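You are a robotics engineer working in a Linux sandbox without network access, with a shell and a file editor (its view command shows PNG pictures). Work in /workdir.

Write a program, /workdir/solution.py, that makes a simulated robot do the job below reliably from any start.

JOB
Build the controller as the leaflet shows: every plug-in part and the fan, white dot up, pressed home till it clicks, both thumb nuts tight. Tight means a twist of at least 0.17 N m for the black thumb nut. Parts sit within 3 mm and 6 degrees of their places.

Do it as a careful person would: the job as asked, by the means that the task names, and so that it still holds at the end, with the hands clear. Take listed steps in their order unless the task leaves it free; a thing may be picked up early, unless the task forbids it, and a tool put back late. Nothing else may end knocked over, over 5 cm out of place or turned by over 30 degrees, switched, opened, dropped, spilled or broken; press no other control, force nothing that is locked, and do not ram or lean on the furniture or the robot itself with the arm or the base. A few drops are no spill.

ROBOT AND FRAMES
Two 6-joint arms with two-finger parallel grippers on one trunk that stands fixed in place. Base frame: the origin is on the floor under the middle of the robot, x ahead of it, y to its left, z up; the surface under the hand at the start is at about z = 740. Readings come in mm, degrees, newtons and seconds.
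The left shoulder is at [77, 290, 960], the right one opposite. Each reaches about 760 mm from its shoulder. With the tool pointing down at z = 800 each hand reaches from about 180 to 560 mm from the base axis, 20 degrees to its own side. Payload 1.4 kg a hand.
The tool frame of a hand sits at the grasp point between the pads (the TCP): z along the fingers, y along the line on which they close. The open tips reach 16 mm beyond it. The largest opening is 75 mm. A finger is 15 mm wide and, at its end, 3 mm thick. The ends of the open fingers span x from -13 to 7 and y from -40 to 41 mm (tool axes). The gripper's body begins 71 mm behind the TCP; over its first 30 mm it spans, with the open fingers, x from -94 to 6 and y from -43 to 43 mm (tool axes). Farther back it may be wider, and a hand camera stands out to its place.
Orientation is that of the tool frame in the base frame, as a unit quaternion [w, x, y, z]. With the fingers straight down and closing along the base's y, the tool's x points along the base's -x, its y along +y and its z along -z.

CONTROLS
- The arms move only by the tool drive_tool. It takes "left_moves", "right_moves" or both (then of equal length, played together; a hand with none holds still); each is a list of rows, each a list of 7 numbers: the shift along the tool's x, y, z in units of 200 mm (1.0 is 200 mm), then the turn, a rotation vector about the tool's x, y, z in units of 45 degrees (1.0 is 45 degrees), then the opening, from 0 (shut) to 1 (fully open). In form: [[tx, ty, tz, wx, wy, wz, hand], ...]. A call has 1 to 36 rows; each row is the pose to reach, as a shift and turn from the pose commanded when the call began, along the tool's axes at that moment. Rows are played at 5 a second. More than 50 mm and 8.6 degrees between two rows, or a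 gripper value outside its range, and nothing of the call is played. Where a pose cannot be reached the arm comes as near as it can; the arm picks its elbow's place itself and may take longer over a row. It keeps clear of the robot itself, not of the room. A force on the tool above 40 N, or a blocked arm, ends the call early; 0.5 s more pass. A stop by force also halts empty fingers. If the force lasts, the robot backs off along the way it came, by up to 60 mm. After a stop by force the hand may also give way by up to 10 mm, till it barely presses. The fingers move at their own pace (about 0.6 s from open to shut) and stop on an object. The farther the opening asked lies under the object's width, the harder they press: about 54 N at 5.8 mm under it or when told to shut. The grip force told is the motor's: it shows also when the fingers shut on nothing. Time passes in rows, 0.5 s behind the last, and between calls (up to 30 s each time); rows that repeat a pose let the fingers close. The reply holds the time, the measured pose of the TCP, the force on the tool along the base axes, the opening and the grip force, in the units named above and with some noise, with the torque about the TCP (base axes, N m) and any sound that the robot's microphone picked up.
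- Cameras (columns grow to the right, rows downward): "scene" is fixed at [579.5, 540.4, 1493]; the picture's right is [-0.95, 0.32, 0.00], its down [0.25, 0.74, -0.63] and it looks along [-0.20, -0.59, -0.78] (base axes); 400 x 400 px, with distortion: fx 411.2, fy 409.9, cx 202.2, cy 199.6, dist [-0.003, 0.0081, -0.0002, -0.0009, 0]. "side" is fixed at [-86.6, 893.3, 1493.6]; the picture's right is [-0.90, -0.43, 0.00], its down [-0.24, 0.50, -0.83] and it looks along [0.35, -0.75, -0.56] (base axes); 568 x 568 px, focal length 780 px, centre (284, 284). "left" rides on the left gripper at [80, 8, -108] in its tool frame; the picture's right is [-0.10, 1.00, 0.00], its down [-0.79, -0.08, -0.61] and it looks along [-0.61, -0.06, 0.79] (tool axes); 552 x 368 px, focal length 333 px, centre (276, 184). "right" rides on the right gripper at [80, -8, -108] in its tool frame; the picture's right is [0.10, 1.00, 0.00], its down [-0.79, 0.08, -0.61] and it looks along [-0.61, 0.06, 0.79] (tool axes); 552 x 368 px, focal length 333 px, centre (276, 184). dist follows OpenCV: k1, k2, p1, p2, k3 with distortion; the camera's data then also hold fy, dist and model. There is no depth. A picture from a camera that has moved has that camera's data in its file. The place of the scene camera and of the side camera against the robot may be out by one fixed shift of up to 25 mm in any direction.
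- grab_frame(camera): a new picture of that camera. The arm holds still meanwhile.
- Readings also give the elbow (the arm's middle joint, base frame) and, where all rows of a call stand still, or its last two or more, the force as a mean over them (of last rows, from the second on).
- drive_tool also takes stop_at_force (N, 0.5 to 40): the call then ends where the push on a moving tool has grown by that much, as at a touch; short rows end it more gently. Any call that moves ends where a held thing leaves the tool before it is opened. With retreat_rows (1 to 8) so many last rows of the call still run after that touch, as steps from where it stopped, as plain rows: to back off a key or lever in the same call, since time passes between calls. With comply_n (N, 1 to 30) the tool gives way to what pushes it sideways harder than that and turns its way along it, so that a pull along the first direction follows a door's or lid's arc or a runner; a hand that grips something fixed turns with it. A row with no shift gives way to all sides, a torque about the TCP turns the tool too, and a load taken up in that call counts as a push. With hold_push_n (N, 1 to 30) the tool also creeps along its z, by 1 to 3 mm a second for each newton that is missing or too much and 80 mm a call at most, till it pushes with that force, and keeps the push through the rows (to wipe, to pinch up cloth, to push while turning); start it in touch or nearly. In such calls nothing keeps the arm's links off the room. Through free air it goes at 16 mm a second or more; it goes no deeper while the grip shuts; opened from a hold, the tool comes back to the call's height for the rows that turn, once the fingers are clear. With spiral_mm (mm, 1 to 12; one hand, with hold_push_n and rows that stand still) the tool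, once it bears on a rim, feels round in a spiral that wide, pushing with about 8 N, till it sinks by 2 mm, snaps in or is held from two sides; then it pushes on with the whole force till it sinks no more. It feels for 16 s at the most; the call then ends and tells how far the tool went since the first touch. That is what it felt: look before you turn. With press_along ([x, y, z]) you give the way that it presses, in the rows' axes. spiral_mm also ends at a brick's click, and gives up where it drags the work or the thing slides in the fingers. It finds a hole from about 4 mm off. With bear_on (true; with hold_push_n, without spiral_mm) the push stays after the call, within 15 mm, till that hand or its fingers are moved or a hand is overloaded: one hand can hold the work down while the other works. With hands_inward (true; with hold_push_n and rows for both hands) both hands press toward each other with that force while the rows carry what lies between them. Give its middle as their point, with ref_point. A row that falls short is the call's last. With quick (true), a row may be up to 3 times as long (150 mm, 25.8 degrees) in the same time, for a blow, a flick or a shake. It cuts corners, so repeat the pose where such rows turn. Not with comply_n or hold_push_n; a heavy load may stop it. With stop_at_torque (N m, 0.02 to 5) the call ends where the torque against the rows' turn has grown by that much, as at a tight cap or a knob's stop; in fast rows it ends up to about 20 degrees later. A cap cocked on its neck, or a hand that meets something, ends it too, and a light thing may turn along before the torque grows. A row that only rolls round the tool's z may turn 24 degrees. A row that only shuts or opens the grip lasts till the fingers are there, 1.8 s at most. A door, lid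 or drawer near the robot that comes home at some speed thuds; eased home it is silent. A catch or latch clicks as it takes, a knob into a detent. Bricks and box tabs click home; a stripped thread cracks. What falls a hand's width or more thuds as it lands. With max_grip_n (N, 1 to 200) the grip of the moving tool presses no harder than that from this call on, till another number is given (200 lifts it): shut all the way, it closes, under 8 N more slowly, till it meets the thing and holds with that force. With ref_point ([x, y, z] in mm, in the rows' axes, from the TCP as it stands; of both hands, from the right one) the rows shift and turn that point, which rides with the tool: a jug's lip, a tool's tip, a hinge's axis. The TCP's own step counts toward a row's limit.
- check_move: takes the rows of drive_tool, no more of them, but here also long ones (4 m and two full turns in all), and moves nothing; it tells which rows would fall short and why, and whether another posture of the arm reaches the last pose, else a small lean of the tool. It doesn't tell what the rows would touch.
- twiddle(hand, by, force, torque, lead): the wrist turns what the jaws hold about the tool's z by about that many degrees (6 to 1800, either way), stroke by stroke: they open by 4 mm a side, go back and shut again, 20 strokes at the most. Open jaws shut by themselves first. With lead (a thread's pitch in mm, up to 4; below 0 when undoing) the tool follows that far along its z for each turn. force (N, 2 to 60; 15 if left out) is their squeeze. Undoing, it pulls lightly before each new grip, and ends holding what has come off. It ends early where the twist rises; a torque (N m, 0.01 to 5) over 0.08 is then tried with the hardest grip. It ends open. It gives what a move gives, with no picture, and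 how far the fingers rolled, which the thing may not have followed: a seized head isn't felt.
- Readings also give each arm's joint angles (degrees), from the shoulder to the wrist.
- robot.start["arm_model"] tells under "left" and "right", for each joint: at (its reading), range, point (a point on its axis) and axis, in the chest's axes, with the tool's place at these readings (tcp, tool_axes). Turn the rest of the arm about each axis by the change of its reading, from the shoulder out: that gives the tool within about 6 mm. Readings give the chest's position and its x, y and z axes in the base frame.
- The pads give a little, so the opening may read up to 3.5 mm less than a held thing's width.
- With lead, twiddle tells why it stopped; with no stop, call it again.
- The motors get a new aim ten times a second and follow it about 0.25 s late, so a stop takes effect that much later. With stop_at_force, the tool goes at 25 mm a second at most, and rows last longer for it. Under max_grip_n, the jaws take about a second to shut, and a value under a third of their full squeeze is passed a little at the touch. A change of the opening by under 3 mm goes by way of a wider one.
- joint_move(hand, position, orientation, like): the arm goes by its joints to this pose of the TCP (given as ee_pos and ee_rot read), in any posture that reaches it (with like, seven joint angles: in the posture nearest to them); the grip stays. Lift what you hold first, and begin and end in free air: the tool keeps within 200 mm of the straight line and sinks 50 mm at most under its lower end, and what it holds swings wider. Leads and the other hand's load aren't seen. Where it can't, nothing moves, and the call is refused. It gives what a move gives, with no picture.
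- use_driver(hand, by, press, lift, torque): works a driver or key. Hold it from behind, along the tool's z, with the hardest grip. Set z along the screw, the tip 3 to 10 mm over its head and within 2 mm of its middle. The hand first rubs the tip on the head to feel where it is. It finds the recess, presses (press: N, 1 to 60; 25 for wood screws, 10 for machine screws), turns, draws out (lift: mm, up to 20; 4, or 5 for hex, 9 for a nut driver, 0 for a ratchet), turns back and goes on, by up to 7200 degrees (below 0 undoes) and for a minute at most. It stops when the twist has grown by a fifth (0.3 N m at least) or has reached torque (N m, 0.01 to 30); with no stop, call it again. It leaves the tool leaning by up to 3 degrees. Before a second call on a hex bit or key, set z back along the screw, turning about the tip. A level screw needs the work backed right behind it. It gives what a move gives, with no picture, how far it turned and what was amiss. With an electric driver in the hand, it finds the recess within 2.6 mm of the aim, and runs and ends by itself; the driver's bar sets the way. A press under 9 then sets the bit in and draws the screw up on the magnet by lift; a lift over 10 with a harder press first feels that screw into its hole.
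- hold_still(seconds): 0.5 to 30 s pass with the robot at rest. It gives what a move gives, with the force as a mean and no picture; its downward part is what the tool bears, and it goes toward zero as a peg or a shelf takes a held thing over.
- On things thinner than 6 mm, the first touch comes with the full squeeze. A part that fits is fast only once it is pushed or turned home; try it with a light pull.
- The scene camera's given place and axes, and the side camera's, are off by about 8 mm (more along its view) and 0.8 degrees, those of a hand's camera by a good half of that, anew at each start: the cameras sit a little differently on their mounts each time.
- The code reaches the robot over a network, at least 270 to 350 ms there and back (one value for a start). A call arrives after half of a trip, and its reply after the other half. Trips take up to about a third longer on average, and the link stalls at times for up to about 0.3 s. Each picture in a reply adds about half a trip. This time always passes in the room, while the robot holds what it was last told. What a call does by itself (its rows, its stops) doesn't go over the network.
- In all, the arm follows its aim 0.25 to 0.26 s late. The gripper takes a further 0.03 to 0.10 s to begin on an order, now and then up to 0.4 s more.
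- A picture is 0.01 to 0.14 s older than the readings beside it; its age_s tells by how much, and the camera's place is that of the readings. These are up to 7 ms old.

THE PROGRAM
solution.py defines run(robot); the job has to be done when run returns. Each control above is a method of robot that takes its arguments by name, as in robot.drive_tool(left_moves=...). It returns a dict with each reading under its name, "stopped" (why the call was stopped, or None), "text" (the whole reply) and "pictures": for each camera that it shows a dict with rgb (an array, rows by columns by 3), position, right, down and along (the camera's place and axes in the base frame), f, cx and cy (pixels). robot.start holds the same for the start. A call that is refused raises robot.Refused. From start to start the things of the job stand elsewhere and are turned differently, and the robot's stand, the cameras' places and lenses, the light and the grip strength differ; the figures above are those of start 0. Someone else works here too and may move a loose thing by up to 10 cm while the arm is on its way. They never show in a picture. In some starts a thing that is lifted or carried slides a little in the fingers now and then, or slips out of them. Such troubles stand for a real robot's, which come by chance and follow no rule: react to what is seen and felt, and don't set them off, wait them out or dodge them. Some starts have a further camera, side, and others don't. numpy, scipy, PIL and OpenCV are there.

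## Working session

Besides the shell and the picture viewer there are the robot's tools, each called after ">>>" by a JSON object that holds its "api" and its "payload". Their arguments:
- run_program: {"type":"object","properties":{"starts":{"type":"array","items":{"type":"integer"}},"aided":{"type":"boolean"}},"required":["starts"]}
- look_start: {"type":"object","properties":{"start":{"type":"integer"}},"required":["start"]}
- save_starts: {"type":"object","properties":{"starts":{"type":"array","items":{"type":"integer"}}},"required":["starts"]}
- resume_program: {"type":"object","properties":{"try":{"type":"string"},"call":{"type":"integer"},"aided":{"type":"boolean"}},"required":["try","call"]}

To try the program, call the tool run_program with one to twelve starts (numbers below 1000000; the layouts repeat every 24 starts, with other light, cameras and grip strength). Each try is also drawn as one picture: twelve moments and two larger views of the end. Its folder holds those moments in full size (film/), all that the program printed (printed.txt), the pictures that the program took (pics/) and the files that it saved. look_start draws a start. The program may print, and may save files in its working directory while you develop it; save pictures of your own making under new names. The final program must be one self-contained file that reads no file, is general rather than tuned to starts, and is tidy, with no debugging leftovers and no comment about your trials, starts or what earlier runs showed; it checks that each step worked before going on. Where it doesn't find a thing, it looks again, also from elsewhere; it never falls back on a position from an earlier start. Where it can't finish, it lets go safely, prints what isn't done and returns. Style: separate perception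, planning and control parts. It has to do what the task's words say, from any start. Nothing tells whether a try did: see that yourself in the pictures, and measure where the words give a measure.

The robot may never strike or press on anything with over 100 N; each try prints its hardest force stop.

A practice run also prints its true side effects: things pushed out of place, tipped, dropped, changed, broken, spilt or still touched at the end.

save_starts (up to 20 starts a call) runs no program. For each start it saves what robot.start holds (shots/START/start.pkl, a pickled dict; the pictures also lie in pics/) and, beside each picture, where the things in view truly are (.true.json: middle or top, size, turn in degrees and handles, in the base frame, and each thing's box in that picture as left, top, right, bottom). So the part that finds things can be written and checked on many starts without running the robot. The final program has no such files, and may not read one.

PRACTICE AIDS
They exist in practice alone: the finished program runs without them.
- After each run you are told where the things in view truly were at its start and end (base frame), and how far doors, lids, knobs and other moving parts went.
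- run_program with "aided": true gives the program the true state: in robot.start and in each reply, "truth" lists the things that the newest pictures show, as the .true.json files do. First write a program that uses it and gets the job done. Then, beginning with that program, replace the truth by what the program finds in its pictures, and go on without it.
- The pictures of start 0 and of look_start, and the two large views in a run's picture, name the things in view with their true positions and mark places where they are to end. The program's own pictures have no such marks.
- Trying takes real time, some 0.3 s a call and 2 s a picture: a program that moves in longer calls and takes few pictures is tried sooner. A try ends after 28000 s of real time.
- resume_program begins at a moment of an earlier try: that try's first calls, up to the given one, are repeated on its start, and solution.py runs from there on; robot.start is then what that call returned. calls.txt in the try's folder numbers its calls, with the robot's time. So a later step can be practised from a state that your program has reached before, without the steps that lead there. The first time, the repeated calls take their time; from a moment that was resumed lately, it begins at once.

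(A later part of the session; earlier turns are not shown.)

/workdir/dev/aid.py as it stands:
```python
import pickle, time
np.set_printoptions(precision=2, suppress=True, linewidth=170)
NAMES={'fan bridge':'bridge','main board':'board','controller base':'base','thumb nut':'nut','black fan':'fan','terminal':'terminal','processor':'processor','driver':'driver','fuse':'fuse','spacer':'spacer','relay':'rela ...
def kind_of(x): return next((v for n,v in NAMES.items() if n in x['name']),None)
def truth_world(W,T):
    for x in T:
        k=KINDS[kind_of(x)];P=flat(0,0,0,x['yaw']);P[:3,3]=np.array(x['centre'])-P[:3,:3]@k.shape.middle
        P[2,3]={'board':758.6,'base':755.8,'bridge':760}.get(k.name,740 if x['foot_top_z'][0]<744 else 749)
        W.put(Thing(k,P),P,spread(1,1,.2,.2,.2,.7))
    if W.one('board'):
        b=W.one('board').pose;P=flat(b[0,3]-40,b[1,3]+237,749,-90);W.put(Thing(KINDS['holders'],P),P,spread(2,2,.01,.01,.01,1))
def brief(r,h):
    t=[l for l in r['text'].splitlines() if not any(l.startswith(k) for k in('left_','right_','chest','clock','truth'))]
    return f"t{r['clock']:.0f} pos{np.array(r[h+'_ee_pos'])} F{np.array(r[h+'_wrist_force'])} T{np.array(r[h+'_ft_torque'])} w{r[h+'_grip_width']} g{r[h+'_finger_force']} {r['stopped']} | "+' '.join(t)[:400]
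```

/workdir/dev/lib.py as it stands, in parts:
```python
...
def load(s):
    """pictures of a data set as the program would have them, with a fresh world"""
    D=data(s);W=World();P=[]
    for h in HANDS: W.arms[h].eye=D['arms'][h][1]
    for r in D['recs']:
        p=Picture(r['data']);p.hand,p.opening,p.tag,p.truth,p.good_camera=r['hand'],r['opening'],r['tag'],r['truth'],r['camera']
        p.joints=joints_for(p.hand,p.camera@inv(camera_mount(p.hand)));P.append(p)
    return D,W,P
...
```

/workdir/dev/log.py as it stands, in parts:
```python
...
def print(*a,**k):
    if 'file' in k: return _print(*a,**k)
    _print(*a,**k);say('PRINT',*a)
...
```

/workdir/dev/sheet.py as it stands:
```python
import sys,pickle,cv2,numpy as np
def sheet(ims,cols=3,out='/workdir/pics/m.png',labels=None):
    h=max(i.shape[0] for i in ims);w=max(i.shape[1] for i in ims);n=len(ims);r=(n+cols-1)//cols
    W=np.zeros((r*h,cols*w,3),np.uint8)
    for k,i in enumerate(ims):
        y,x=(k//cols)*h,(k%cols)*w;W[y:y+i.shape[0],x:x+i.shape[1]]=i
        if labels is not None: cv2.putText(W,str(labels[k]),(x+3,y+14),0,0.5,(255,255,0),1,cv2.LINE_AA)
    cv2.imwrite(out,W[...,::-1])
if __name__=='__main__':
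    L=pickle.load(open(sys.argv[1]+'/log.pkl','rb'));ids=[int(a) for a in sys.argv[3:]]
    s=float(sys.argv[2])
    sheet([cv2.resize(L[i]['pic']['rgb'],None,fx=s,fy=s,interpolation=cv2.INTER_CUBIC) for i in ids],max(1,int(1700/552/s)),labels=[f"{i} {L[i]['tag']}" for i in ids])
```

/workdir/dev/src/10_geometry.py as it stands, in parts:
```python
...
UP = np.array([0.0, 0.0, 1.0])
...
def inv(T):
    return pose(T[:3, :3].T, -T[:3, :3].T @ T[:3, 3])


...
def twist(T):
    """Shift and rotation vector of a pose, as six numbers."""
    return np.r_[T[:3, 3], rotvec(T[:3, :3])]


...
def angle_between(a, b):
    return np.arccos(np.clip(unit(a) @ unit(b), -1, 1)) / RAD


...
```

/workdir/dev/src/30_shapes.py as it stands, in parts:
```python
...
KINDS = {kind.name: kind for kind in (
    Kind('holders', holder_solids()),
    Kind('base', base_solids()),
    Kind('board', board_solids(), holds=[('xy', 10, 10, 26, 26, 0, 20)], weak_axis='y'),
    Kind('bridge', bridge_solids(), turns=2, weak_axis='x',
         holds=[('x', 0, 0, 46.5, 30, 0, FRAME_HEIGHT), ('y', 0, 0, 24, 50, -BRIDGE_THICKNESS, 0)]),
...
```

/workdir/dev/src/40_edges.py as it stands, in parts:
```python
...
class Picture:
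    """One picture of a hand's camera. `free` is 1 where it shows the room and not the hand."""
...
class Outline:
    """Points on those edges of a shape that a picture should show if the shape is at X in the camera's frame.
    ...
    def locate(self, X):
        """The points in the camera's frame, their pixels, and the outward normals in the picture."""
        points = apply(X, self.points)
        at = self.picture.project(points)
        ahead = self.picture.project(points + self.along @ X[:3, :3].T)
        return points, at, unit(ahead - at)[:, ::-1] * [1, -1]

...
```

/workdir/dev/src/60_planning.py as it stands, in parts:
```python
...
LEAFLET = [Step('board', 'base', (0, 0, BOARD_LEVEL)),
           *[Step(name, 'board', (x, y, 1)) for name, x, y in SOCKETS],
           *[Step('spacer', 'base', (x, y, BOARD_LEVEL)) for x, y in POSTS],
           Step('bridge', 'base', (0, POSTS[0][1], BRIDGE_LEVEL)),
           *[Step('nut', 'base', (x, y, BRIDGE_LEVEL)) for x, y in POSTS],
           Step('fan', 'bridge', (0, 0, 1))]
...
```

>>> {"api": "run_program", "payload": {"starts": [48,49,50,51,52,53,54,55,56,57,58,59], "aided": true}}

```text
start 48: the program ran to its end; ended at 1639 s after 803 calls; force stops 0; side effects: none; picture: runs/022_start48/film.png
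truly, at the start (base frame, mm): grey controller base middle [411.0, -73.0, 788.0], turned -90.0 degrees; green main board middle [551.0, -105.0, 768.0], turned -90.0 degrees; white spacer middle [350.0, 204.0, 771.0], turned 10.0 degrees; white spacer middle [318.0, -196.0, 762.0], turned 159.0 degrees; grey fan bridge middle [377.0, -309.0, 761.0], turned -90.0 degrees; processor module middle [325.0, 287.0, 749.0], turned -14.0 degrees; purple driver module middle [522.0, 210.0, 759.0], turned 82.0 degrees; purple driver module middle [607.0, 195.0, 759.0], turned 104.0 degrees; purple driver module middle [473.0, 159.0, 759.0], turned 160.0 degrees; yellow relay middle [358.0, 67.0, 760.0], turned -130.0 degrees; red fuse middle [375.0, 136.0, 759.0], turned -20.0 degrees; orange terminal middle [304.0, -67.0, 751.0], turned -30.0 degrees; orange terminal middle [439.0, 202.0, 760.0], turned 117.0 degrees; black thumb nut middle [573.0, -259.0, 756.0], turned -153.0 degrees; black thumb nut middle [583.0, -364.0, 756.0], turned 148.0 degrees; black fan middle [448.0, -271.0, 759.0], turned 37.0 degrees
truly, at the end (base frame, mm): grey controller base middle [411.0, -73.0, 788.0], turned -90.0 degrees; green main board middle [411.0, -72.0, 776.0], turned -90.0 degrees; white spacer middle [418.0, 19.0, 789.0], turned -111.0 degrees; white spacer middle [417.0, -165.0, 789.0], turned -142.0 degrees; grey fan bridge middle [417.0, -73.0, 816.0], turned 90.0 degrees; processor module middle [445.0, -29.0, 777.0], turned -90.0 degrees; purple driver module middle [379.0, -7.0, 778.0], turned 91.0 degrees; purple driver module middle [379.0, -43.0, 778.0], turned 90.0 degrees; purple driver module middle [380.0, -79.0, 778.0], turned 90.0 degrees; yellow relay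 middle [447.0, -124.0, 779.0], turned -90.0 degrees; red fuse middle [413.0, -127.0, 778.0], turned -90.0 degrees; orange terminal middle [375.0, -153.0, 779.0], turned 91.0 degrees; orange terminal middle [375.0, -117.0, 779.0], turned 91.0 degrees; black thumb nut middle [417.0, 19.0, 822.0], turned -147.0 degrees; black thumb nut middle [417.0, -165.0, 822.0], turned 143.0 degrees; black fan middle [417.0, -73.0, 825.0], turned 0.0 degrees
Trying again: the fan did not click home.
The controller is built.

start 49: the program ran to its end; ended at 1816 s after 901 calls; force stops 0; side effects: none; picture: runs/022_start49/film.png
truly, at the start (base frame, mm): grey controller base middle [361.0, -123.0, 788.0], turned -90.0 degrees; green main board middle [501.0, -155.0, 768.0], turned -90.0 degrees; white spacer middle [371.0, 105.0, 771.0], turned 59.0 degrees; white spacer middle [335.0, 184.0, 762.0], turned -73.0 degrees; grey fan bridge middle [327.0, -359.0, 761.0], turned -90.0 degrees; processor module middle [438.0, 152.0, 758.0], turned 179.0 degrees; purple driver module middle [338.0, 21.0, 759.0], turned -137.0 degrees; purple driver module middle [438.0, 91.0, 759.0], turned 80.0 degrees; purple driver module middle [267.0, -84.0, 750.0], turned -93.0 degrees; yellow relay middle [578.0, 124.0, 751.0], turned 130.0 degrees; red fuse middle [240.0, 71.0, 750.0], turned -60.0 degrees; orange terminal middle [381.0, 18.0, 760.0], turned 42.0 degrees; orange terminal middle [227.0, 140.0, 751.0], turned 85.0 degrees; black thumb nut middle [224.0, -349.0, 747.0], turned -167.0 degrees; black thumb nut middle [409.0, -416.0, 756.0], turned -139.0 degrees; black fan middle [410.0, -324.0, 759.0], turned -46.0 degrees
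truly, at the end (base frame, mm): grey controller base middle [362.0, -123.0, 788.0], turned -90.0 degrees; green main board middle [362.0, -123.0, 776.0], turned -90.0 degrees; white spacer middle [367.0, -215.0, 789.0], turned 89.0 degrees; white spacer middle [368.0, -31.0, 789.0], turned -53.0 degrees; grey fan bridge middle [368.0, -124.0, 816.0], turned 90.0 degrees; processor module middle [396.0, -80.0, 777.0], turned -90.0 degrees; purple driver module middle [330.0, -129.0, 778.0], turned 90.0 degrees; purple driver module middle [331.0, -93.0, 778.0], turned 90.0 degrees; purple driver module middle [331.0, -57.0, 778.0], turned -90.0 degrees; yellow relay middle [398.0, -176.0, 779.0], turned 90.0 degrees; red fuse middle [364.0, -177.0, 778.0], turned -91.0 degrees; orange terminal middle [326.0, -167.0, 779.0], turned -90.0 degrees; orange terminal middle [326.0, -204.0, 779.0], turned 90.0 degrees; black thumb nut middle [367.0, -215.0, 822.0], turned -33.0 degrees; black thumb nut middle [368.0, -31.0, 822.0], turned 35.0 degrees; black fan middle [368.0, -124.0, 825.0], turned 0.0 degrees
Trying again: the fingers missed the processor.
Trying again: the processor did not click home.
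Trying again: the fingers missed the processor.
Trying again: the fan did not click home.
The controller is built.

start 50: the program ran to its end; ended at 1660 s after 789 calls; force stops 0; side effects: none; picture: runs/022_start50/film.png
truly, at the start (base frame, mm): grey controller base middle [411.0, -123.0, 788.0], turned -90.0 degrees; green main board middle [551.0, -155.0, 768.0], turned -90.0 degrees; white spacer middle [309.0, 50.0, 762.0], turned 95.0 degrees; white spacer middle [318.0, 99.0, 762.0], turned -49.0 degrees; grey fan bridge middle [377.0, -359.0, 761.0], turned -90.0 degrees; processor module middle [624.0, 110.0, 755.0], turned -149.0 degrees; purple driver module middle [355.0, 119.0, 759.0], turned -102.0 degrees; purple driver module middle [432.0, 61.0, 759.0], turned 136.0 degrees; purple driver module middle [610.0, 2.0, 759.0], turned -149.0 degrees; yellow relay middle [458.0, 7.0, 760.0], turned -14.0 degrees; red fuse middle [362.0, 21.0, 759.0], turned -121.0 degrees; orange terminal middle [260.0, -144.0, 751.0], turned -21.0 degrees; orange terminal middle [453.0, -264.0, 760.0], turned -47.0 degrees; black thumb nut middle [451.0, -404.0, 756.0], turned -93.0 degrees; black thumb nut middle [271.0, -404.0, 747.0], turned -28.0 degrees; black fan middle [471.0, -321.0, 759.0], turned -54.0 degrees
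truly, at the end (base frame, mm): grey controller base middle [412.0, -124.0, 788.0], turned -90.0 degrees; green main board middle [412.0, -124.0, 776.0], turned -90.0 degrees; white spacer middle [417.0, -31.0, 789.0], turned 79.0 degrees; white spacer middle [418.0, -216.0, 789.0], turned -171.0 degrees; grey fan bridge middle [418.0, -124.0, 816.0], turned 90.0 degrees; processor module middle [445.0, -80.0, 777.0], turned -90.0 degrees; purple driver module middle [380.0, -94.0, 779.0], turned -90.0 degrees; purple driver module middle [379.0, -59.0, 779.0], turned 91.0 degrees; purple driver module middle [380.0, -130.0, 778.0], turned -90.0 degrees; yellow relay middle [447.0, -176.0, 780.0], turned -90.0 degrees; red fuse middle [414.0, -179.0, 778.0], turned -90.0 degrees; orange terminal middle [376.0, -205.0, 779.0], turned 90.0 degrees; orange terminal middle [376.0, -168.0, 779.0], turned 91.0 degrees; black thumb nut middle [418.0, -32.0, 822.0], turned -55.0 degrees; black thumb nut middle [418.0, -216.0, 822.0], turned 63.0 degrees; black fan middle [418.0, -124.0, 825.0], turned -90.0 degrees
Trying again: the fingers missed the processor.
Trying again: the processor could not be set down.
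Trying again: the processor is no longer there.
Trying again: the hand did not get round the processor.
Trying again: the processor could not be set down.
The controller is built.

start 51: the program ran to its end; ended at 1877 s after 940 calls; force stops 0; side effects: none; picture: runs/022_start51/film.png
truly, at the start (base frame, mm): grey controller base middle [361.0, -23.0, 788.0], turned -90.0 degrees; green main board middle [501.0, -55.0, 768.0], turned -90.0 degrees; white spacer middle [265.0, 291.0, 762.0], turned 37.0 degrees; white spacer middle [429.0, 250.0, 771.0], turned -31.0 degrees; grey fan bridge middle [327.0, -259.0, 761.0], turned -90.0 degrees; processor module middle [263.0, 202.0, 750.0], turned 148.0 degrees; purple driver module middle [369.0, 144.0, 759.0], turned 156.0 degrees; purple driver module middle [471.0, 254.0, 759.0], turned -124.0 degrees; purple driver module middle [224.0, 146.0, 750.0], turned -116.0 degrees; yellow relay middle [265.0, 77.0, 751.0], turned -149.0 degrees; red fuse middle [559.0, 248.0, 759.0], turned 7.0 degrees; orange terminal middle [203.0, 287.0, 751.0], turned 169.0 degrees; orange terminal middle [302.0, 298.0, 751.0], turned -23.0 degrees; black thumb nut middle [411.0, -193.0, 756.0], turned -18.0 degrees; black thumb nut middle [402.0, -344.0, 756.0], turned -161.0 degrees; black fan middle [244.0, -126.0, 750.0], turned 107.0 degrees
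truly, at the end (base frame, mm): grey controller base middle [360.0, -23.0, 788.0], turned -90.0 degrees; green main board middle [361.0, -23.0, 776.0], turned -90.0 degrees; white spacer middle [367.0, 69.0, 789.0], turned -99.0 degrees; white spacer middle [367.0, -115.0, 789.0], turned -165.0 degrees; grey fan bridge middle [367.0, -23.0, 816.0], turned -90.0 degrees; processor module middle [395.0, 21.0, 777.0], turned -90.0 degrees; purple driver module middle [328.0, 7.0, 778.0], turned 90.0 degrees; purple driver module middle [329.0, 43.0, 778.0], turned 90.0 degrees; purple driver module middle [328.0, -29.0, 778.0], turned -90.0 degrees; yellow relay middle [396.0, -75.0, 781.0], turned 90.0 degrees; red fuse middle [363.0, -78.0, 778.0], turned -90.0 degrees; orange terminal middle [325.0, -67.0, 779.0], turned 89.0 degrees; orange terminal middle [325.0, -103.0, 779.0], turned -91.0 degrees; black thumb nut middle [367.0, -115.0, 822.0], turned 54.0 degrees; black thumb nut middle [366.0, 69.0, 822.0], turned -31.0 degrees; black fan middle [367.0, -23.0, 825.0], turned 90.0 degrees
Trying again: the fingers missed the processor.
Trying again: no terminal was found.
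The controller is built.

start 52: the program ran to its end; ended at 2729 s after 1370 calls; force stops 0; side effects: none; picture: runs/022_start52/film.png
truly, at the start (base frame, mm): grey controller base middle [411.0, -73.0, 788.0], turned -90.0 degrees; green main board middle [551.0, -105.0, 768.0], turned -90.0 degrees; white spacer middle [608.0, 61.0, 771.0], turned 151.0 degrees; white spacer middle [605.0, 197.0, 771.0], turned -84.0 degrees; grey fan bridge middle [377.0, -309.0, 761.0], turned -90.0 degrees; processor module middle [570.0, 150.0, 758.0], turned -90.0 degrees; purple driver module middle [379.0, 202.0, 759.0], turned 92.0 degrees; purple driver module middle [410.0, 153.0, 759.0], turned 11.0 degrees; purple driver module middle [425.0, 106.0, 759.0], turned 175.0 degrees; yellow relay middle [569.0, 200.0, 760.0], turned 110.0 degrees; red fuse middle [401.0, 66.0, 759.0], turned -100.0 degrees; orange terminal middle [268.0, 112.0, 751.0], turned -126.0 degrees; orange terminal middle [336.0, 76.0, 760.0], turned 54.0 degrees; black thumb nut middle [486.0, -423.0, 756.0], turned 26.0 degrees; black thumb nut middle [469.0, -241.0, 756.0], turned -170.0 degrees; black fan middle [286.0, -220.0, 750.0], turned 28.0 degrees
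truly, at the end (base frame, mm): grey controller base middle [415.0, -74.0, 788.0], turned -90.0 degrees; green main board middle [415.0, -75.0, 776.0], turned -90.0 degrees; white spacer middle [420.0, 18.0, 789.0], turned 120.0 degrees; white spacer middle [421.0, -167.0, 789.0], turned -114.0 degrees; grey fan bridge middle [421.0, -75.0, 816.0], turned 90.0 degrees; processor module middle [448.0, -31.0, 777.0], turned -90.0 degrees; purple driver module middle [383.0, -45.0, 778.0], turned 90.0 degrees; purple driver module middle [383.0, -9.0, 779.0], turned -90.0 degrees; purple driver module middle [383.0, -81.0, 778.0], turned 91.0 degrees; yellow relay middle [451.0, -127.0, 779.0], turned 90.0 degrees; red fuse middle [417.0, -129.0, 778.0], turned -90.0 degrees; orange terminal middle [379.0, -119.0, 779.0], turned -90.0 degrees; orange terminal middle [379.0, -155.0, 779.0], turned 90.0 degrees; black thumb nut middle [421.0, 18.0, 822.0], turned -151.0 degrees; black thumb nut middle [420.0, -166.0, 822.0], turned -27.0 degrees; black fan middle [309.0, 150.0, 760.0], turned 108.0 degrees
Trying again: the fingers missed the processor.
Trying again: the fingers missed the processor.
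Trying again: the hand did not get to the place of the processor.
Trying again: the hand did not get round the processor.
Trying again: the hand did not get to the place of the driver.
Trying again: the hand did not get to the place of the driver.
Trying again: the hand did not get to the place of the fuse.
Trying again: the hand did not get to the place of the fuse.
Trying again: the hand did not get to the place of the terminal.
Trying again: the hand did not get to the place of the terminal.
Trying again: a thing has slipped out of the fingers.
Trying again: the hand did not get to the place of the fan.
Trying again: the hand did not get to the place of the fan.
Trying again: the hand did not get to the place of the fan.
Trying again: the hand did not get to the place of the fan.
Trying again: the hand did not get to the place of the fan.
Trying again: the hand did not get to the place of the fan.
SKIP fan the hand did not get to the place of the fan
Stopped, because the hand did not get to the place of the fan.
Not done: fan

start 53: the program ran to its end; ended at 1410 s after 695 calls; force stops 0; side effects: none; picture: runs/022_start53/film.png
truly, at the start (base frame, mm): grey controller base middle [411.0, -73.0, 788.0], turned -90.0 degrees; green main board middle [551.0, -105.0, 768.0], turned -90.0 degrees; white spacer middle [298.0, 132.0, 762.0], turned 165.0 degrees; white spacer middle [350.0, 111.0, 771.0], turned 149.0 degrees; grey fan bridge middle [377.0, -309.0, 761.0], turned -90.0 degrees; processor module middle [386.0, 209.0, 758.0], turned -23.0 degrees; purple driver module middle [404.0, 105.0, 759.0], turned 15.0 degrees; purple driver module middle [315.0, -12.0, 750.0], turned -45.0 degrees; purple driver module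 middle [320.0, 283.0, 750.0], turned 72.0 degrees; yellow relay middle [268.0, 85.0, 751.0], turned 94.0 degrees; red fuse middle [421.0, 166.0, 759.0], turned -135.0 degrees; orange terminal middle [365.0, 79.0, 760.0], turned 165.0 degrees; orange terminal middle [307.0, -74.0, 751.0], turned 80.0 degrees; black thumb nut middle [433.0, -378.0, 756.0], turned -29.0 degrees; black thumb nut middle [446.0, -283.0, 756.0], turned -23.0 degrees; black fan middle [445.0, -224.0, 759.0], turned -118.0 degrees
truly, at the end (base frame, mm): grey controller base middle [409.0, -72.0, 788.0], turned -91.0 degrees; green main board middle [410.0, -73.0, 777.0], turned -91.0 degrees; white spacer middle [417.0, 19.0, 790.0], turned 149.0 degrees; white spacer middle [413.0, -164.0, 789.0], turned 177.0 degrees; grey fan bridge middle [416.0, -73.0, 817.0], turned -91.0 degrees; processor module middle [444.0, -30.0, 777.0], turned -91.0 degrees; purple driver module middle [379.0, -7.0, 779.0], turned -91.0 degrees; purple driver module middle [379.0, -42.0, 778.0], turned -91.0 degrees; purple driver module middle [378.0, -78.0, 778.0], turned 89.0 degrees; yellow relay middle [445.0, -125.0, 779.0], turned 89.0 degrees; red fuse middle [411.0, -127.0, 778.0], turned -91.0 degrees; orange terminal middle [372.0, -153.0, 779.0], turned -90.0 degrees; orange terminal middle [373.0, -117.0, 779.0], turned 89.0 degrees; black thumb nut middle [417.0, 20.0, 825.0], turned -177.0 degrees; black thumb nut middle [414.0, -164.0, 822.0], turned 61.0 degrees; black fan middle [416.0, -73.0, 827.0], turned -91.0 degrees
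Trying again: the hand did not get to the place of the fuse.
The controller is built.

start 54: the program ran to its end; ended at 1638 s after 803 calls; force stops 0; side effects: none; picture: runs/022_start54/film.png
truly, at the start (base frame, mm): grey controller base middle [461.0, -23.0, 788.0], turned -90.0 degrees; green main board middle [601.0, -55.0, 768.0], turned -90.0 degrees; white spacer middle [390.0, 321.0, 762.0], turned -89.0 degrees; white spacer middle [322.0, 136.0, 762.0], turned -114.0 degrees; grey fan bridge middle [427.0, -259.0, 761.0], turned -90.0 degrees; processor module middle [328.0, 239.0, 749.0], turned 118.0 degrees; purple driver module middle [460.0, 314.0, 750.0], turned -100.0 degrees; purple driver module middle [710.0, 239.0, 750.0], turned 77.0 degrees; purple driver module middle [366.0, 25.0, 750.0], turned 42.0 degrees; yellow relay middle [584.0, 100.0, 760.0], turned -64.0 degrees; red fuse middle [525.0, 131.0, 759.0], turned 10.0 degrees; orange terminal middle [351.0, 242.0, 746.0], turned 119.0 degrees; orange terminal middle [581.0, -207.0, 760.0], turned 2.0 degrees; black thumb nut middle [312.0, -274.0, 747.0], turned -86.0 degrees; black thumb nut middle [533.0, -343.0, 756.0], turned -121.0 degrees; black fan middle [347.0, -100.0, 750.0], turned 26.0 degrees
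truly, at the end (base frame, mm): grey controller base middle [464.0, -21.0, 788.0], turned -92.0 degrees; green main board middle [464.0, -21.0, 776.0], turned -91.0 degrees; white spacer middle [473.0, 71.0, 789.0], turned -105.0 degrees; white spacer middle [468.0, -113.0, 789.0], turned -160.0 degrees; grey fan bridge middle [470.0, -21.0, 816.0], turned -92.0 degrees; processor module middle [499.0, 22.0, 777.0], turned -91.0 degrees; purple driver module middle [434.0, 45.0, 778.0], turned 89.0 degrees; purple driver module middle [433.0, 9.0, 778.0], turned 89.0 degrees; purple driver module middle [432.0, -27.0, 778.0], turned 89.0 degrees; yellow relay middle [499.0, -75.0, 779.0], turned -91.0 degrees; orange terminal middle [426.0, -101.0, 779.0], turned -91.0 degrees; orange terminal middle [427.0, -64.0, 779.0], turned 89.0 degrees; black thumb nut middle [473.0, 71.0, 822.0], turned -93.0 degrees; black thumb nut middle [467.0, -113.0, 822.0], turned -121.0 degrees; black fan middle [470.0, -21.0, 825.0], turned -3.0 degrees; green cloth middle [608.0, 382.0, 759.0], its own corners [[646.0, 440.0, 741.0], [708.0, 405.0, 743.0], [542.0, 359.0, 741.0], [577.0, 452.0, 743.0]], 24% lying open
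Trying again: a thing has slipped out of the fingers.
The controller is built.

start 55: the program ran to its end; ended at 1901 s after 983 calls; force stops 0; side effects: none; picture: runs/022_start55/film.png
truly, at the start (base frame, mm): grey controller base middle [461.0, -23.0, 788.0], turned -90.0 degrees; green main board middle [601.0, -55.0, 768.0], turned -90.0 degrees; white spacer middle [454.0, 172.0, 771.0], turned -126.0 degrees; white spacer middle [319.0, -56.0, 762.0], turned 38.0 degrees; grey fan bridge middle [427.0, -259.0, 761.0], turned -90.0 degrees; processor module middle [349.0, 107.0, 749.0], turned 49.0 degrees; purple driver module middle [477.0, 240.0, 759.0], turned -2.0 degrees; purple driver module middle [472.0, 132.0, 759.0], turned 84.0 degrees; purple driver module middle [367.0, 202.0, 750.0], turned -29.0 degrees; yellow relay middle [653.0, 110.0, 760.0], turned 28.0 degrees; red fuse middle [650.0, 209.0, 759.0], turned 69.0 degrees; orange terminal middle [390.0, 275.0, 751.0], turned -88.0 degrees; orange terminal middle [370.0, -115.0, 751.0], turned -89.0 degrees; black thumb nut middle [509.0, -241.0, 756.0], turned -91.0 degrees; black thumb nut middle [346.0, -233.0, 747.0], turned -33.0 degrees; black fan middle [341.0, -169.0, 750.0], turned 49.0 degrees
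truly, at the end (base frame, mm): grey controller base middle [463.0, -22.0, 788.0], turned -90.0 degrees; green main board middle [463.0, -23.0, 776.0], turned -90.0 degrees; white spacer middle [469.0, -115.0, 789.0], turned 145.0 degrees; white spacer middle [470.0, 70.0, 789.0], turned 45.0 degrees; grey fan bridge middle [469.0, -22.0, 816.0], turned -90.0 degrees; processor module middle [497.0, 21.0, 777.0], turned -90.0 degrees; purple driver module middle [431.0, 43.0, 778.0], turned -90.0 degrees; purple driver module middle [431.0, -29.0, 778.0], turned 90.0 degrees; purple driver module middle [431.0, 7.0, 778.0], turned -90.0 degrees; yellow relay middle [499.0, -75.0, 779.0], turned 90.0 degrees; red fuse middle [465.0, -77.0, 778.0], turned 90.0 degrees; orange terminal middle [427.0, -103.0, 779.0], turned -90.0 degrees; orange terminal middle [427.0, -67.0, 779.0], turned -90.0 degrees; black thumb nut middle [469.0, -114.0, 822.0], turned 68.0 degrees; black thumb nut middle [469.0, 70.0, 822.0], turned -6.0 degrees; black fan middle [469.0, -22.0, 825.0], turned -180.0 degrees
Trying again: the driver did not click home.
Trying again: the fingers missed the driver.
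Trying again: the hand did not get to the place of the fuse.
Trying again: the hand did not get to the place of the relay.
Trying again: the fan did not click home.
The controller is built.

start 56: the program ran to its end; ended at 1338 s after 703 calls; force stops 0; side effects: none; picture: runs/022_start56/film.png
truly, at the start (base frame, mm): grey controller base middle [461.0, -73.0, 788.0], turned -90.0 degrees; green main board middle [601.0, -105.0, 768.0], turned -90.0 degrees; white spacer middle [368.0, -103.0, 762.0], turned 6.0 degrees; white spacer middle [336.0, -219.0, 762.0], turned 22.0 degrees; grey fan bridge middle [427.0, -309.0, 761.0], turned -90.0 degrees; processor module middle [620.0, 150.0, 758.0], turned -90.0 degrees; purple driver module middle [708.0, 47.0, 750.0], turned -9.0 degrees; purple driver module middle [326.0, -84.0, 750.0], turned 175.0 degrees; purple driver module middle [390.0, 131.0, 759.0], turned 151.0 degrees; yellow relay middle [404.0, 85.0, 760.0], turned -36.0 degrees; red fuse middle [411.0, 235.0, 743.0], turned 178.0 degrees; orange terminal middle [338.0, -158.0, 751.0], turned 35.0 degrees; orange terminal middle [310.0, 95.0, 751.0], turned 29.0 degrees; black thumb nut middle [716.0, -354.0, 747.0], turned -96.0 degrees; black thumb nut middle [532.0, -369.0, 756.0], turned 130.0 degrees; black fan middle [530.0, -310.0, 759.0], turned -90.0 degrees
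truly, at the end (base frame, mm): grey controller base middle [463.0, -72.0, 788.0], turned -90.0 degrees; green main board middle [463.0, -71.0, 776.0], turned -90.0 degrees; white spacer middle [469.0, -164.0, 789.0], turned 3.0 degrees; white spacer middle [469.0, 20.0, 789.0], turned 125.0 degrees; grey fan bridge middle [469.0, -72.0, 816.0], turned -90.0 degrees; processor module middle [497.0, -27.0, 777.0], turned -91.0 degrees; purple driver module middle [708.0, 47.0, 750.0], turned -9.0 degrees; purple driver module middle [432.0, -5.0, 778.0], turned -90.0 degrees; purple driver module middle [432.0, -41.0, 778.0], turned 90.0 degrees; yellow relay middle [498.0, -123.0, 780.0], turned -90.0 degrees; red fuse middle [465.0, -126.0, 778.0], turned 89.0 degrees; orange terminal middle [426.0, -151.0, 779.0], turned 90.0 degrees; orange terminal middle [426.0, -115.0, 780.0], turned -90.0 degrees; black thumb nut middle [469.0, 20.0, 822.0], turned -53.0 degrees; black thumb nut middle [468.0, -164.0, 822.0], turned 136.0 degrees; black fan middle [469.0, -72.0, 825.0], turned -90.0 degrees
Trying again: there is no way to take the driver.
Trying again: there is no way to take the driver.
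Trying again: there is no way to take the driver.
Trying again: there is no way to take the driver.
Trying again: there is no way to take the driver.
Trying again: there is no way to take the driver.
Trying again: there is no way to take the driver.
Trying again: there is no way to take the driver.
SKIP driver there is no way to take the driver
Trying again: a thing has slipped out of the fingers.
The controller is built.

start 57: the program ran to its end; ended at 1504 s after 763 calls; force stops 0; side effects: none; picture: runs/022_start57/film.png
truly, at the start (base frame, mm): grey controller base middle [362.0, -20.0, 788.0], turned 100.0 degrees; green main board middle [551.0, -55.0, 768.0], turned -90.0 degrees; white spacer middle [272.0, 125.0, 762.0], turned 51.0 degrees; white spacer middle [427.0, 148.0, 771.0], turned -66.0 degrees; grey fan bridge middle [377.0, -259.0, 761.0], turned -90.0 degrees; processor module middle [567.0, 241.0, 758.0], turned -13.0 degrees; purple driver module middle [470.0, 4.0, 759.0], turned -88.0 degrees; purple driver module middle [471.0, 249.0, 759.0], turned -127.0 degrees; purple driver module middle [483.0, 81.0, 759.0], turned -142.0 degrees; yellow relay middle [698.0, 230.0, 751.0], turned 93.0 degrees; red fuse middle [355.0, 323.0, 750.0], turned 20.0 degrees; orange terminal middle [316.0, 184.0, 751.0], turned -167.0 degrees; orange terminal middle [344.0, 142.0, 760.0], turned 52.0 degrees; black thumb nut middle [479.0, -346.0, 756.0], turned -15.0 degrees; black thumb nut middle [565.0, -295.0, 756.0], turned -90.0 degrees; black fan middle [455.0, -202.0, 759.0], turned 48.0 degrees
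truly, at the end (base frame, mm): grey controller base middle [362.0, -20.0, 788.0], turned 100.0 degrees; green main board middle [363.0, -20.0, 776.0], turned 101.0 degrees; white spacer middle [373.0, -111.0, 789.0], turned 75.0 degrees; white spacer middle [339.0, 69.0, 789.0], turned -119.0 degrees; grey fan bridge middle [356.0, -21.0, 816.0], turned -80.0 degrees; processor module middle [337.0, -70.0, 777.0], turned 101.0 degrees; purple driver module middle [400.0, -44.0, 778.0], turned -81.0 degrees; purple driver module middle [406.0, -79.0, 778.0], turned 101.0 degrees; purple driver module middle [393.0, -9.0, 778.0], turned -79.0 degrees; yellow relay middle [318.0, 24.0, 779.0], turned 100.0 degrees; red fuse middle [351.0, 32.0, 778.0], turned -80.0 degrees; orange terminal middle [383.0, 65.0, 779.0], turned 100.0 degrees; orange terminal middle [390.0, 29.0, 779.0], turned 101.0 degrees; black thumb nut middle [340.0, 70.0, 822.0], turned -55.0 degrees; black thumb nut middle [373.0, -111.0, 822.0], turned -84.0 degrees; black fan middle [356.0, -21.0, 825.0], turned -169.0 degrees
Trying again: the hand did not get to the place of the relay.
Trying again: the relay is no longer there.
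Trying again: the hand did not get to the place of the relay.
Trying again: the spacer is no longer there.
The controller is built.

start 58: the program ran to its end; ended at 2001 s after 1000 calls; force stops 0; side effects: none; picture: runs/022_start58/film.png
truly, at the start (base frame, mm): grey controller base middle [411.0, -123.0, 788.0], turned -90.0 degrees; green main board middle [551.0, -155.0, 768.0], turned -90.0 degrees; white spacer middle [476.0, 19.0, 771.0], turned 162.0 degrees; white spacer middle [367.0, 263.0, 762.0], turned -39.0 degrees; grey fan bridge middle [377.0, -359.0, 761.0], turned -90.0 degrees; processor module middle [297.0, 127.0, 749.0], turned -119.0 degrees; purple driver module middle [307.0, 11.0, 750.0], turned 76.0 degrees; purple driver module middle [362.0, 108.0, 759.0], turned 169.0 degrees; purple driver module middle [349.0, 22.0, 759.0], turned 36.0 degrees; yellow relay middle [276.0, -83.0, 751.0], turned 106.0 degrees; red fuse middle [347.0, 203.0, 750.0], turned -79.0 degrees; orange terminal middle [657.0, 145.0, 746.0], turned -85.0 degrees; orange terminal middle [418.0, 39.0, 760.0], turned -11.0 degrees; black thumb nut middle [494.0, -408.0, 756.0], turned 176.0 degrees; black thumb nut middle [309.0, -350.0, 747.0], turned -58.0 degrees; black fan middle [470.0, -322.0, 759.0], turned -173.0 degrees
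truly, at the end (base frame, mm): grey controller base middle [412.0, -123.0, 788.0], turned -90.0 degrees; green main board middle [411.0, -124.0, 776.0], turned -90.0 degrees; white spacer middle [418.0, -215.0, 789.0], turned -140.0 degrees; white spacer middle [426.0, -47.0, 789.0], turned -170.0 degrees; grey fan bridge middle [418.0, -124.0, 816.0], turned 90.0 degrees; processor module middle [445.0, -79.0, 777.0], turned -90.0 degrees; purple driver module middle [380.0, -130.0, 778.0], turned 90.0 degrees; purple driver module middle [380.0, -94.0, 778.0], turned 91.0 degrees; purple driver module middle [379.0, -58.0, 779.0], turned 90.0 degrees; yellow relay middle [448.0, -176.0, 779.0], turned 91.0 degrees; red fuse middle [414.0, -178.0, 778.0], turned -90.0 degrees; orange terminal middle [376.0, -204.0, 779.0], turned -90.0 degrees; orange terminal middle [375.0, -168.0, 779.0], turned -90.0 degrees; black thumb nut middle [418.0, -215.0, 822.0], turned -173.0 degrees; black thumb nut middle [418.0, -31.0, 822.0], turned -64.0 degrees; black fan middle [418.0, -124.0, 825.0], turned -89.0 degrees
Trying again: the fuse did not click home.
Trying again: the hand did not get to the place of the terminal.
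Trying again: the terminal is no longer there.
Trying again: the terminal sits badly in the fingers.
Trying again: the hand did not get to the place of the terminal.
The controller is built.

start 59: the program ran to its end; ended at 1901 s after 963 calls; force stops 0; side effects: none; picture: runs/022_start59/film.png
truly, at the start (base frame, mm): grey controller base middle [361.0, 77.0, 788.0], turned -90.0 degrees; green main board middle [501.0, 45.0, 768.0], turned -90.0 degrees; white spacer middle [425.0, 226.0, 771.0], turned -37.0 degrees; white spacer middle [333.0, 433.0, 762.0], turned -141.0 degrees; grey fan bridge middle [327.0, -159.0, 761.0], turned -90.0 degrees; processor module middle [631.0, 337.0, 749.0], turned 157.0 degrees; purple driver module middle [369.0, 208.0, 759.0], turned -86.0 degrees; purple driver module middle [249.0, 405.0, 750.0], turned 27.0 degrees; purple driver module middle [266.0, 259.0, 750.0], turned -65.0 degrees; yellow relay middle [389.0, 384.0, 751.0], turned -171.0 degrees; red fuse middle [318.0, 270.0, 759.0], turned 33.0 degrees; orange terminal middle [519.0, 360.0, 760.0], turned 80.0 degrees; orange terminal middle [217.0, 244.0, 751.0], turned 129.0 degrees; black thumb nut middle [270.0, -190.0, 747.0], turned -82.0 degrees; black thumb nut middle [400.0, -86.0, 756.0], turned -39.0 degrees; black fan middle [418.0, -217.0, 759.0], turned -19.0 degrees
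truly, at the end (base frame, mm): grey controller base middle [362.0, 78.0, 788.0], turned -90.0 degrees; green main board middle [362.0, 78.0, 776.0], turned -90.0 degrees; white spacer middle [367.0, -15.0, 789.0], turned -160.0 degrees; white spacer middle [369.0, 170.0, 789.0], turned 114.0 degrees; grey fan bridge middle [368.0, 78.0, 816.0], turned -90.0 degrees; processor module middle [510.0, -210.0, 758.0], turned 145.0 degrees; purple driver module middle [331.0, 144.0, 778.0], turned -91.0 degrees; purple driver module middle [330.0, 72.0, 778.0], turned 90.0 degrees; purple driver module middle [330.0, 108.0, 778.0], turned -90.0 degrees; yellow relay middle [398.0, 26.0, 779.0], turned 88.0 degrees; red fuse middle [364.0, 23.0, 778.0], turned -90.0 degrees; orange terminal middle [325.0, -2.0, 779.0], turned 89.0 degrees; orange terminal middle [326.0, 34.0, 779.0], turned 90.0 degrees; black thumb nut middle [368.0, 170.0, 822.0], turned 144.0 degrees; black thumb nut middle [368.0, -14.0, 822.0], turned 113.0 degrees; black fan middle [368.0, 78.0, 825.0], turned 90.0 degrees
Trying again: the fingers missed the processor.
Trying again: the fingers missed the processor.
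Trying again: the fingers missed the processor.
Trying again: the fingers missed the processor.
Trying again: the fingers missed the processor.
Trying again: the fingers missed the processor.
Trying again: the fingers missed the processor.
SKIP processor the fingers missed the processor
Trying again: the fingers missed the driver.
Trying again: the hand did not get round the driver.
Trying again: the hand did not get to the place of the terminal.
Trying again: the hand did not get to the place of the terminal.
Trying again: the hand did not get round the nut.
The controller is built.
```

```bash
cd /workdir/runs; for s in 48 49 50 51 52 53 54 55 56 57 58 59; do tail -1 022_start$s/log.txt; done; grep -B14 -m3 'did not get to the place' 022_start52/log.txt | cut -c1-200; ls 022_start52; sed -n 1,5p 022_start52/calls.txt | cut -c1-300
```

```text
END c803 t1638 cpu113
END c901 t1816 cpu128
END c789 t1660 cpu134
END c940 t1877 cpu148
END c1370 t2729 cpu190
END c695 t1410 cpu107
END c803 t1638 cpu114
END c983 t1900 cpu141
END c703 t1338 cpu118
END c763 t1504 cpu130
END c1000 t2001 cpu149
END c963 t1901 cpu131
   look#23 c90 l hol80 spa41 dri88 fus84 
   look#24 c92 l hol78 spa44 rel89 
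   identify processor [579. 147. 758.] -> [579. 147. 759.] merit 1.33 tilt 1
  enter processor [580. 147. 758.] m1.33  [err [ 9.5 -1.6  0. ] y0 t0/0]
  pick c92 left final=True w16.0 at[580. 154. 775.] lean35 q[  9.  72.  39.  65.  56. -78.] grasp[-6.8  0.  25.7]
   look#25 c94 l hol73 bas65 boa79 pro69 spa52 dri80 fus88 fan91 
   shut w16.7 off [0.1 0.5 0.5]  [err [ 9.6 -1.6 -0.1] y0 t0/0]
   look#26 c106 l *pro62 bas77 boa67 fan93  [err [ 8.4 -1.4  1.8] y-1 t1/2]
   look#27 c110 l *pro67 bas80 boa68 fan94  [err [ 9.1 -0.4  0.4] y0 t1/2]
    push25 c114 [0.9 2.6 1.4] y0.1 F[-4  2  8] Tz0.09 w16.7  [0.2, 0.0, -2.1]
    push30 c115 [ 4.2 -0.9 -6.6] y0.6 F[-5  9 29] Tz0.04 w16.7  
   look#28 c120 l *pro61 bas65 boa73/21 fan87/14  [err [9.  1.  0.3] y1 t1/1]
   look#29 c124 l *pro61 bas70 boa73 fan93  [err [8.7 0.7 0.1] y0 t0/1]
   look#30 c128 l *pro61 bas71 boa72 fan96  [err [ 8.6  0.  -0.1] y0 t0/1]
PRINT Trying again: the hand did not get to the place of the processor.
--
   look#43 c190 l hol90 bas83 dri90 dri91 ter93 fus72 
   identify driver [388. 200. 759.] -> [388. 200. 758.] merit 1.80 tilt 0
  enter driver [388. 200. 759.] m1.80  [err [ 9.4 -1.8 -0.4] y-0 t0/0]
  pick c190 left final=True w18.3 at[388. 201. 778.] lean5 q[ 21.  32. 113.  36.  85. -66.] grasp[-1.3  0.  28.6]
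   look#44 c192 l hol89 dri87 ter90 
   shut w16.9 off [ 0.8 -1.4 -0.1]  [err [ 9.4 -2.  -0.5] y-0 t0/0]
   look#45 c205 l *dri84 bas71 boa69  [err [ 8.2 -1.5 -0.3] y-1 t6/1]
   look#46 c209 l *dri85 bas83 boa84/30  [err [ 8.5 -2.1  0.1] y-0 t1/7]
   look#47 c213 l *dri84 bas88/10 boa75  [err [ 8.8 -1.7 -0.7] y-0 t0/7]
    push25 c217 [-1.2  2.8  2. ] y0.5 F[ 2 -3 12] Tz0.01 w16.9  [0.3, 1.0, -0.2]
    push30 c218 [-4.1  1.8 -3.4] y0.2 F[-2 -4 29] Tz0.02 w16.9  
   look#48 c223 l *dri87 bas75 boa86/33  [err [ 8.3 -2.4 -0.9] y-0 t1/6]
   look#49 c227 l *dri87 bas86/12 boa79  [err [ 8.9 -2.3 -0.4] y-0 t0/7]
   look#50 c229 l *dri86 bas69 boa87/22  [err [ 9.  -1.7 -1.1] y-0 t0/7]
PRINT Trying again: the hand did not get to the place of the driver.
   look#51 c234 l *dri65 hol89 ter87  [err [ 9.  -2.  -1.1] y-0 t1/6]
    push4 c236 [-206.    -1.   -21.1] y1.7 F[-1 -1  6] Tz0.0 w16.9  
== driver c239 t439 cpu56
   look#52 c241 l hol92 bas52 spa32 ter89 fus70 
   look#53 c243 l hol94 spa16 dri91 dri84 spa29 
   identify driver [434. 104. 759.] -> [434. 104. 758.] merit 1.90 tilt 0
  enter driver [434. 104. 759.] m1.90  [err [ 9.1 -2.3 -0.4] y0 t0/0]
  pick c243 left final=True w18.3 at[433. 104. 778.] lean5 q[26. 49. 83. 47. 92. 23.] grasp[-1.3  0.  28.6]
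   look#54 c245 l hol89 bas51 dri85 dri89 fus62 rel94 
   shut w17.2 off [-0.4 -0.5 -0.7]  [err [ 9.2 -2.3 -0.3] y0 t0/0]
   look#55 c258 l *dri48 bas63 boa42  [err [ 8.4 -0.8 -1.2] y-1 t2/3]
   look#56 c262 l *dri59 bas67 boa43  [err [ 8.2 -1.7 -1.7] y-2 t2/4]
   look#57 c266 l *dri63 bas68 boa47  [err [ 8.3 -2.1 -2.4] y-1 t2/3]
PRINT Trying again: the hand did not get to the place of the driver.
calls.txt
film
film.png
log.txt
pics
pics.pkl
printed.txt
solution.py
state1049.pkl
state1078.pkl
state1099.pkl
state1137.pkl
state1200.pkl
state1242.pkl
state1291.pkl
state1330.pkl
state138.pkl
state151.pkl
state186.pkl
state239.pkl
state26.pkl
state276.pkl
state310.pkl
state341.pkl
state365.pkl
state424.pkl
state475.pkl
state502.pkl
state535.pkl
state57.pkl
state583.pkl
state620.pkl
state642.pkl
state674.pkl
state706.pkl
state73.pkl
state734.pkl
state766.pkl
state795.pkl
state88.pkl
state924.pkl
1 3.8 s drive_tool
2 5.7 s drive_tool
3 6.1 s grab_frame
4 8.5 s drive_tool
5 8.8 s grab_frame
```

```bash
cd /workdir/dev; cat > r1.py <<'EOF'
from lib import *
import os
def pics(run): return pickle.load(open(f'/workdir/runs/{run}/pics.pkl','rb'))
def pic_of(r):
    d=dict(r['data']);d['rgb']=cv2.imdecode(d['rgb'],cv2.IMREAD_UNCHANGED);p=Picture(d);p.hand,p.opening,p.joints,p.camera=r['hand'],r['opening'],r['joints'],r['camera'];return p
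def rel(run,looks):
    P=pics(run)
    for k in looks:
        r=P[k];th={n:T for n,T,h,b in r['things']};load=[(n,T) for n,T,h,b in r['things'] if h]
        if not load: continue
        n,T=load[0];goals=[th[s.parent]@s.seat for s in LEAFLET if s.kind.name==n];G=min(goals,key=lambda G:np.linalg.norm(G[:2,3]-T[:2,3]))
        x=min((twist(inv(G@s)@T) for s in KINDS[n].symmetries),key=lambda x:np.linalg.norm(x[3:]))
        tool=r['camera']@inv(r['eye']);print(k,n,x.round(1),'q',r['joints'].round(),'grip',twist(inv(T)@tool)[:3].round(1),'lean %.0f'%angle_between(tool[:3,2],-UP),'board',twist(th['board']).round(1)[[2,3,4]],'base',twist(th['base']).round(1)[[2,3,4]])
def overlay(r,k=None,bb=None,s=2,only=None):
    p=pic_of(r);im=cv2.resize((255*(p.rgb/255)**.75).astype(np.uint8),None,fx=s,fy=s,interpolation=cv2.INTER_CUBIC)
    for n,T,h,b in r['things']:
        if only is not None and not(n in only or h and 'load' in only): continue
        X=inv(r['camera'])@T
        if X[2,3]<40: continue
        o=Outline(p,KINDS[n].shape,X,spacing=3)
        if len(o.points):
            for u in o.locate(X)[1]: cv2.circle(im,tuple(int(v) for v in ((u+.5)*s-.5)*16),12,(255,255,0) if h else (255,0,0),-1,cv2.LINE_AA,4)
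    if bb is not None: im=im[int(bb[1]*s):int(bb[3]*s),int(bb[0]*s):int(bb[2]*s)]
    return im
def show(ims,cols,labels=None):
    if os.path.exists('/workdir/pics/m.png'): os.remove('/workdir/pics/m.png')
    sheet(ims,cols,labels=labels)
if __name__=='__main__':
    rel('022_start52',[26,27,28,29,30,45,46,47,48,49,50,55,56,57])
    P=pics('022_start52');show([overlay(P[k],s=1.4) for k in (46,49,56,57)],2)
EOF
python3 r1.py; head -2 ../runs/022_start52/log.txt
```

```text
26 processor [-0.7  1.1 12.8  0.8 -0.1  0.6] q [ 34.  48.  79.  34.  61. -49.] grip [-6.4  0.3 26.8] lean 35 board [767.3  -0.1   0.1] base [755.8  -0.2   0.1]
27 processor [-0.7 -1.4 11.3 -0.5  0.7  0.2] q [ 34.  49.  78.  35.  61. -50.] grip [-6.5  0.4 27. ] lean 35 board [767.3  -0.1   0. ] base [755.8  -0.2   0.1]
28 processor [ 0.8  1.6  6.2  0.5  0.1 -0.1] q [ 34.  49.  78.  34.  62. -50.] grip [-6.6  0.3 27. ] lean 34 board [767.1   0.2   0. ] base [755.9   0.1   0.1]
29 processor [ 0.9  1.6  5.9  0.3 -0.3  0.3] q [ 34.  49.  78.  33.  62. -50.] grip [-6.6  0.3 27.1] lean 35 board [767.1   0.2   0. ] base [756.    0.2   0.1]
30 processor [ 1.5  1.5  5.8  0.2 -0.5  0.4] q [ 34.  50.  78.  33.  62. -50.] grip [-6.7  0.3 27.1] lean 35 board [767.1   0.2   0. ] base [756.    0.2   0.1]
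45 driver [ 0.2  0.4  9.  -0.4 -6.5  0.6] q [ 46.  51.  70.  57.  87. -43.] grip [ 1.5 -0.  28.6] lean 4 board [767.1   0.2  -0. ] base [755.9  -0.    0. ]
46 driver [ 2.6  2.  11.4  0.2  0.3 -0.2] q [ 48.  57.  60.  66.  92. -42.] grip [ 1.3 -0.  28.8] lean 2 board [767.1   0.2  -0. ] base [755.9  -0.    0. ]
47 driver [ 0.3 -0.7  9.6  0.1 -0.2  0.1] q [ 48.  56.  62.  65.  92. -41.] grip [ 1.2 -0.  29.1] lean 2 board [767.1   0.2  -0. ] base [755.9  -0.    0. ]
48 driver [ 2.1  0.8  5.4 -0.3 -0.9 -0.1] q [ 47.  57.  62.  65.  91. -42.] grip [ 1.2 -0.  29.2] lean 2 board [767.    0.2  -0. ] base [755.9  -0.    0. ]
49 driver [ 1.9 -0.6  1.8 -0.2 -0.3 -0.3] q [ 48.  57.  62.  64.  91. -42.] grip [ 1.1 -0.1 29.1] lean 2 board [767.    0.2  -0. ] base [755.9   0.    0. ]
50 driver [ 2.4 -0.4  1.2 -0.2 -0.2 -0.3] q [ 48.  57.  62.  64.  91. -41.] grip [ 1.1 -0.1 29.1] lean 2 board [767.    0.2  -0. ] base [756.   0.   0.]
55 driver [-10.2  -2.1   8.1  -0.7   1.8   0.3] q [ 45.  51.  71.  58.  87. -43.] grip [-1.6 -0.  27.8] lean 3 board [767.    0.2  -0. ] base [755.9  -0.    0. ]
56 driver [-9.4 -1.1 12.6  0.2  2.2 -0.5] q [ 46.  50.  71.  59.  87. -44.] grip [-2.2  0.2 27.9] lean 3 board [767.    0.2  -0. ] base [755.9  -0.    0. ]
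57 driver [-9.  -1.1 12.9  0.1  2.1 -0.2] q [ 45.  51.  70.  59.  87. -43.] grip [-2.4  0.2 28.1] lean 3 board [767.    0.2  -0. ] base [755.9  -0.    0. ]
eye left [ 1.65 -4.9   6.02 -0.16 -0.06 -0.06]
eye right [-1.85  3.5  -8.89 -0.17 -0.06 -0.14]
```

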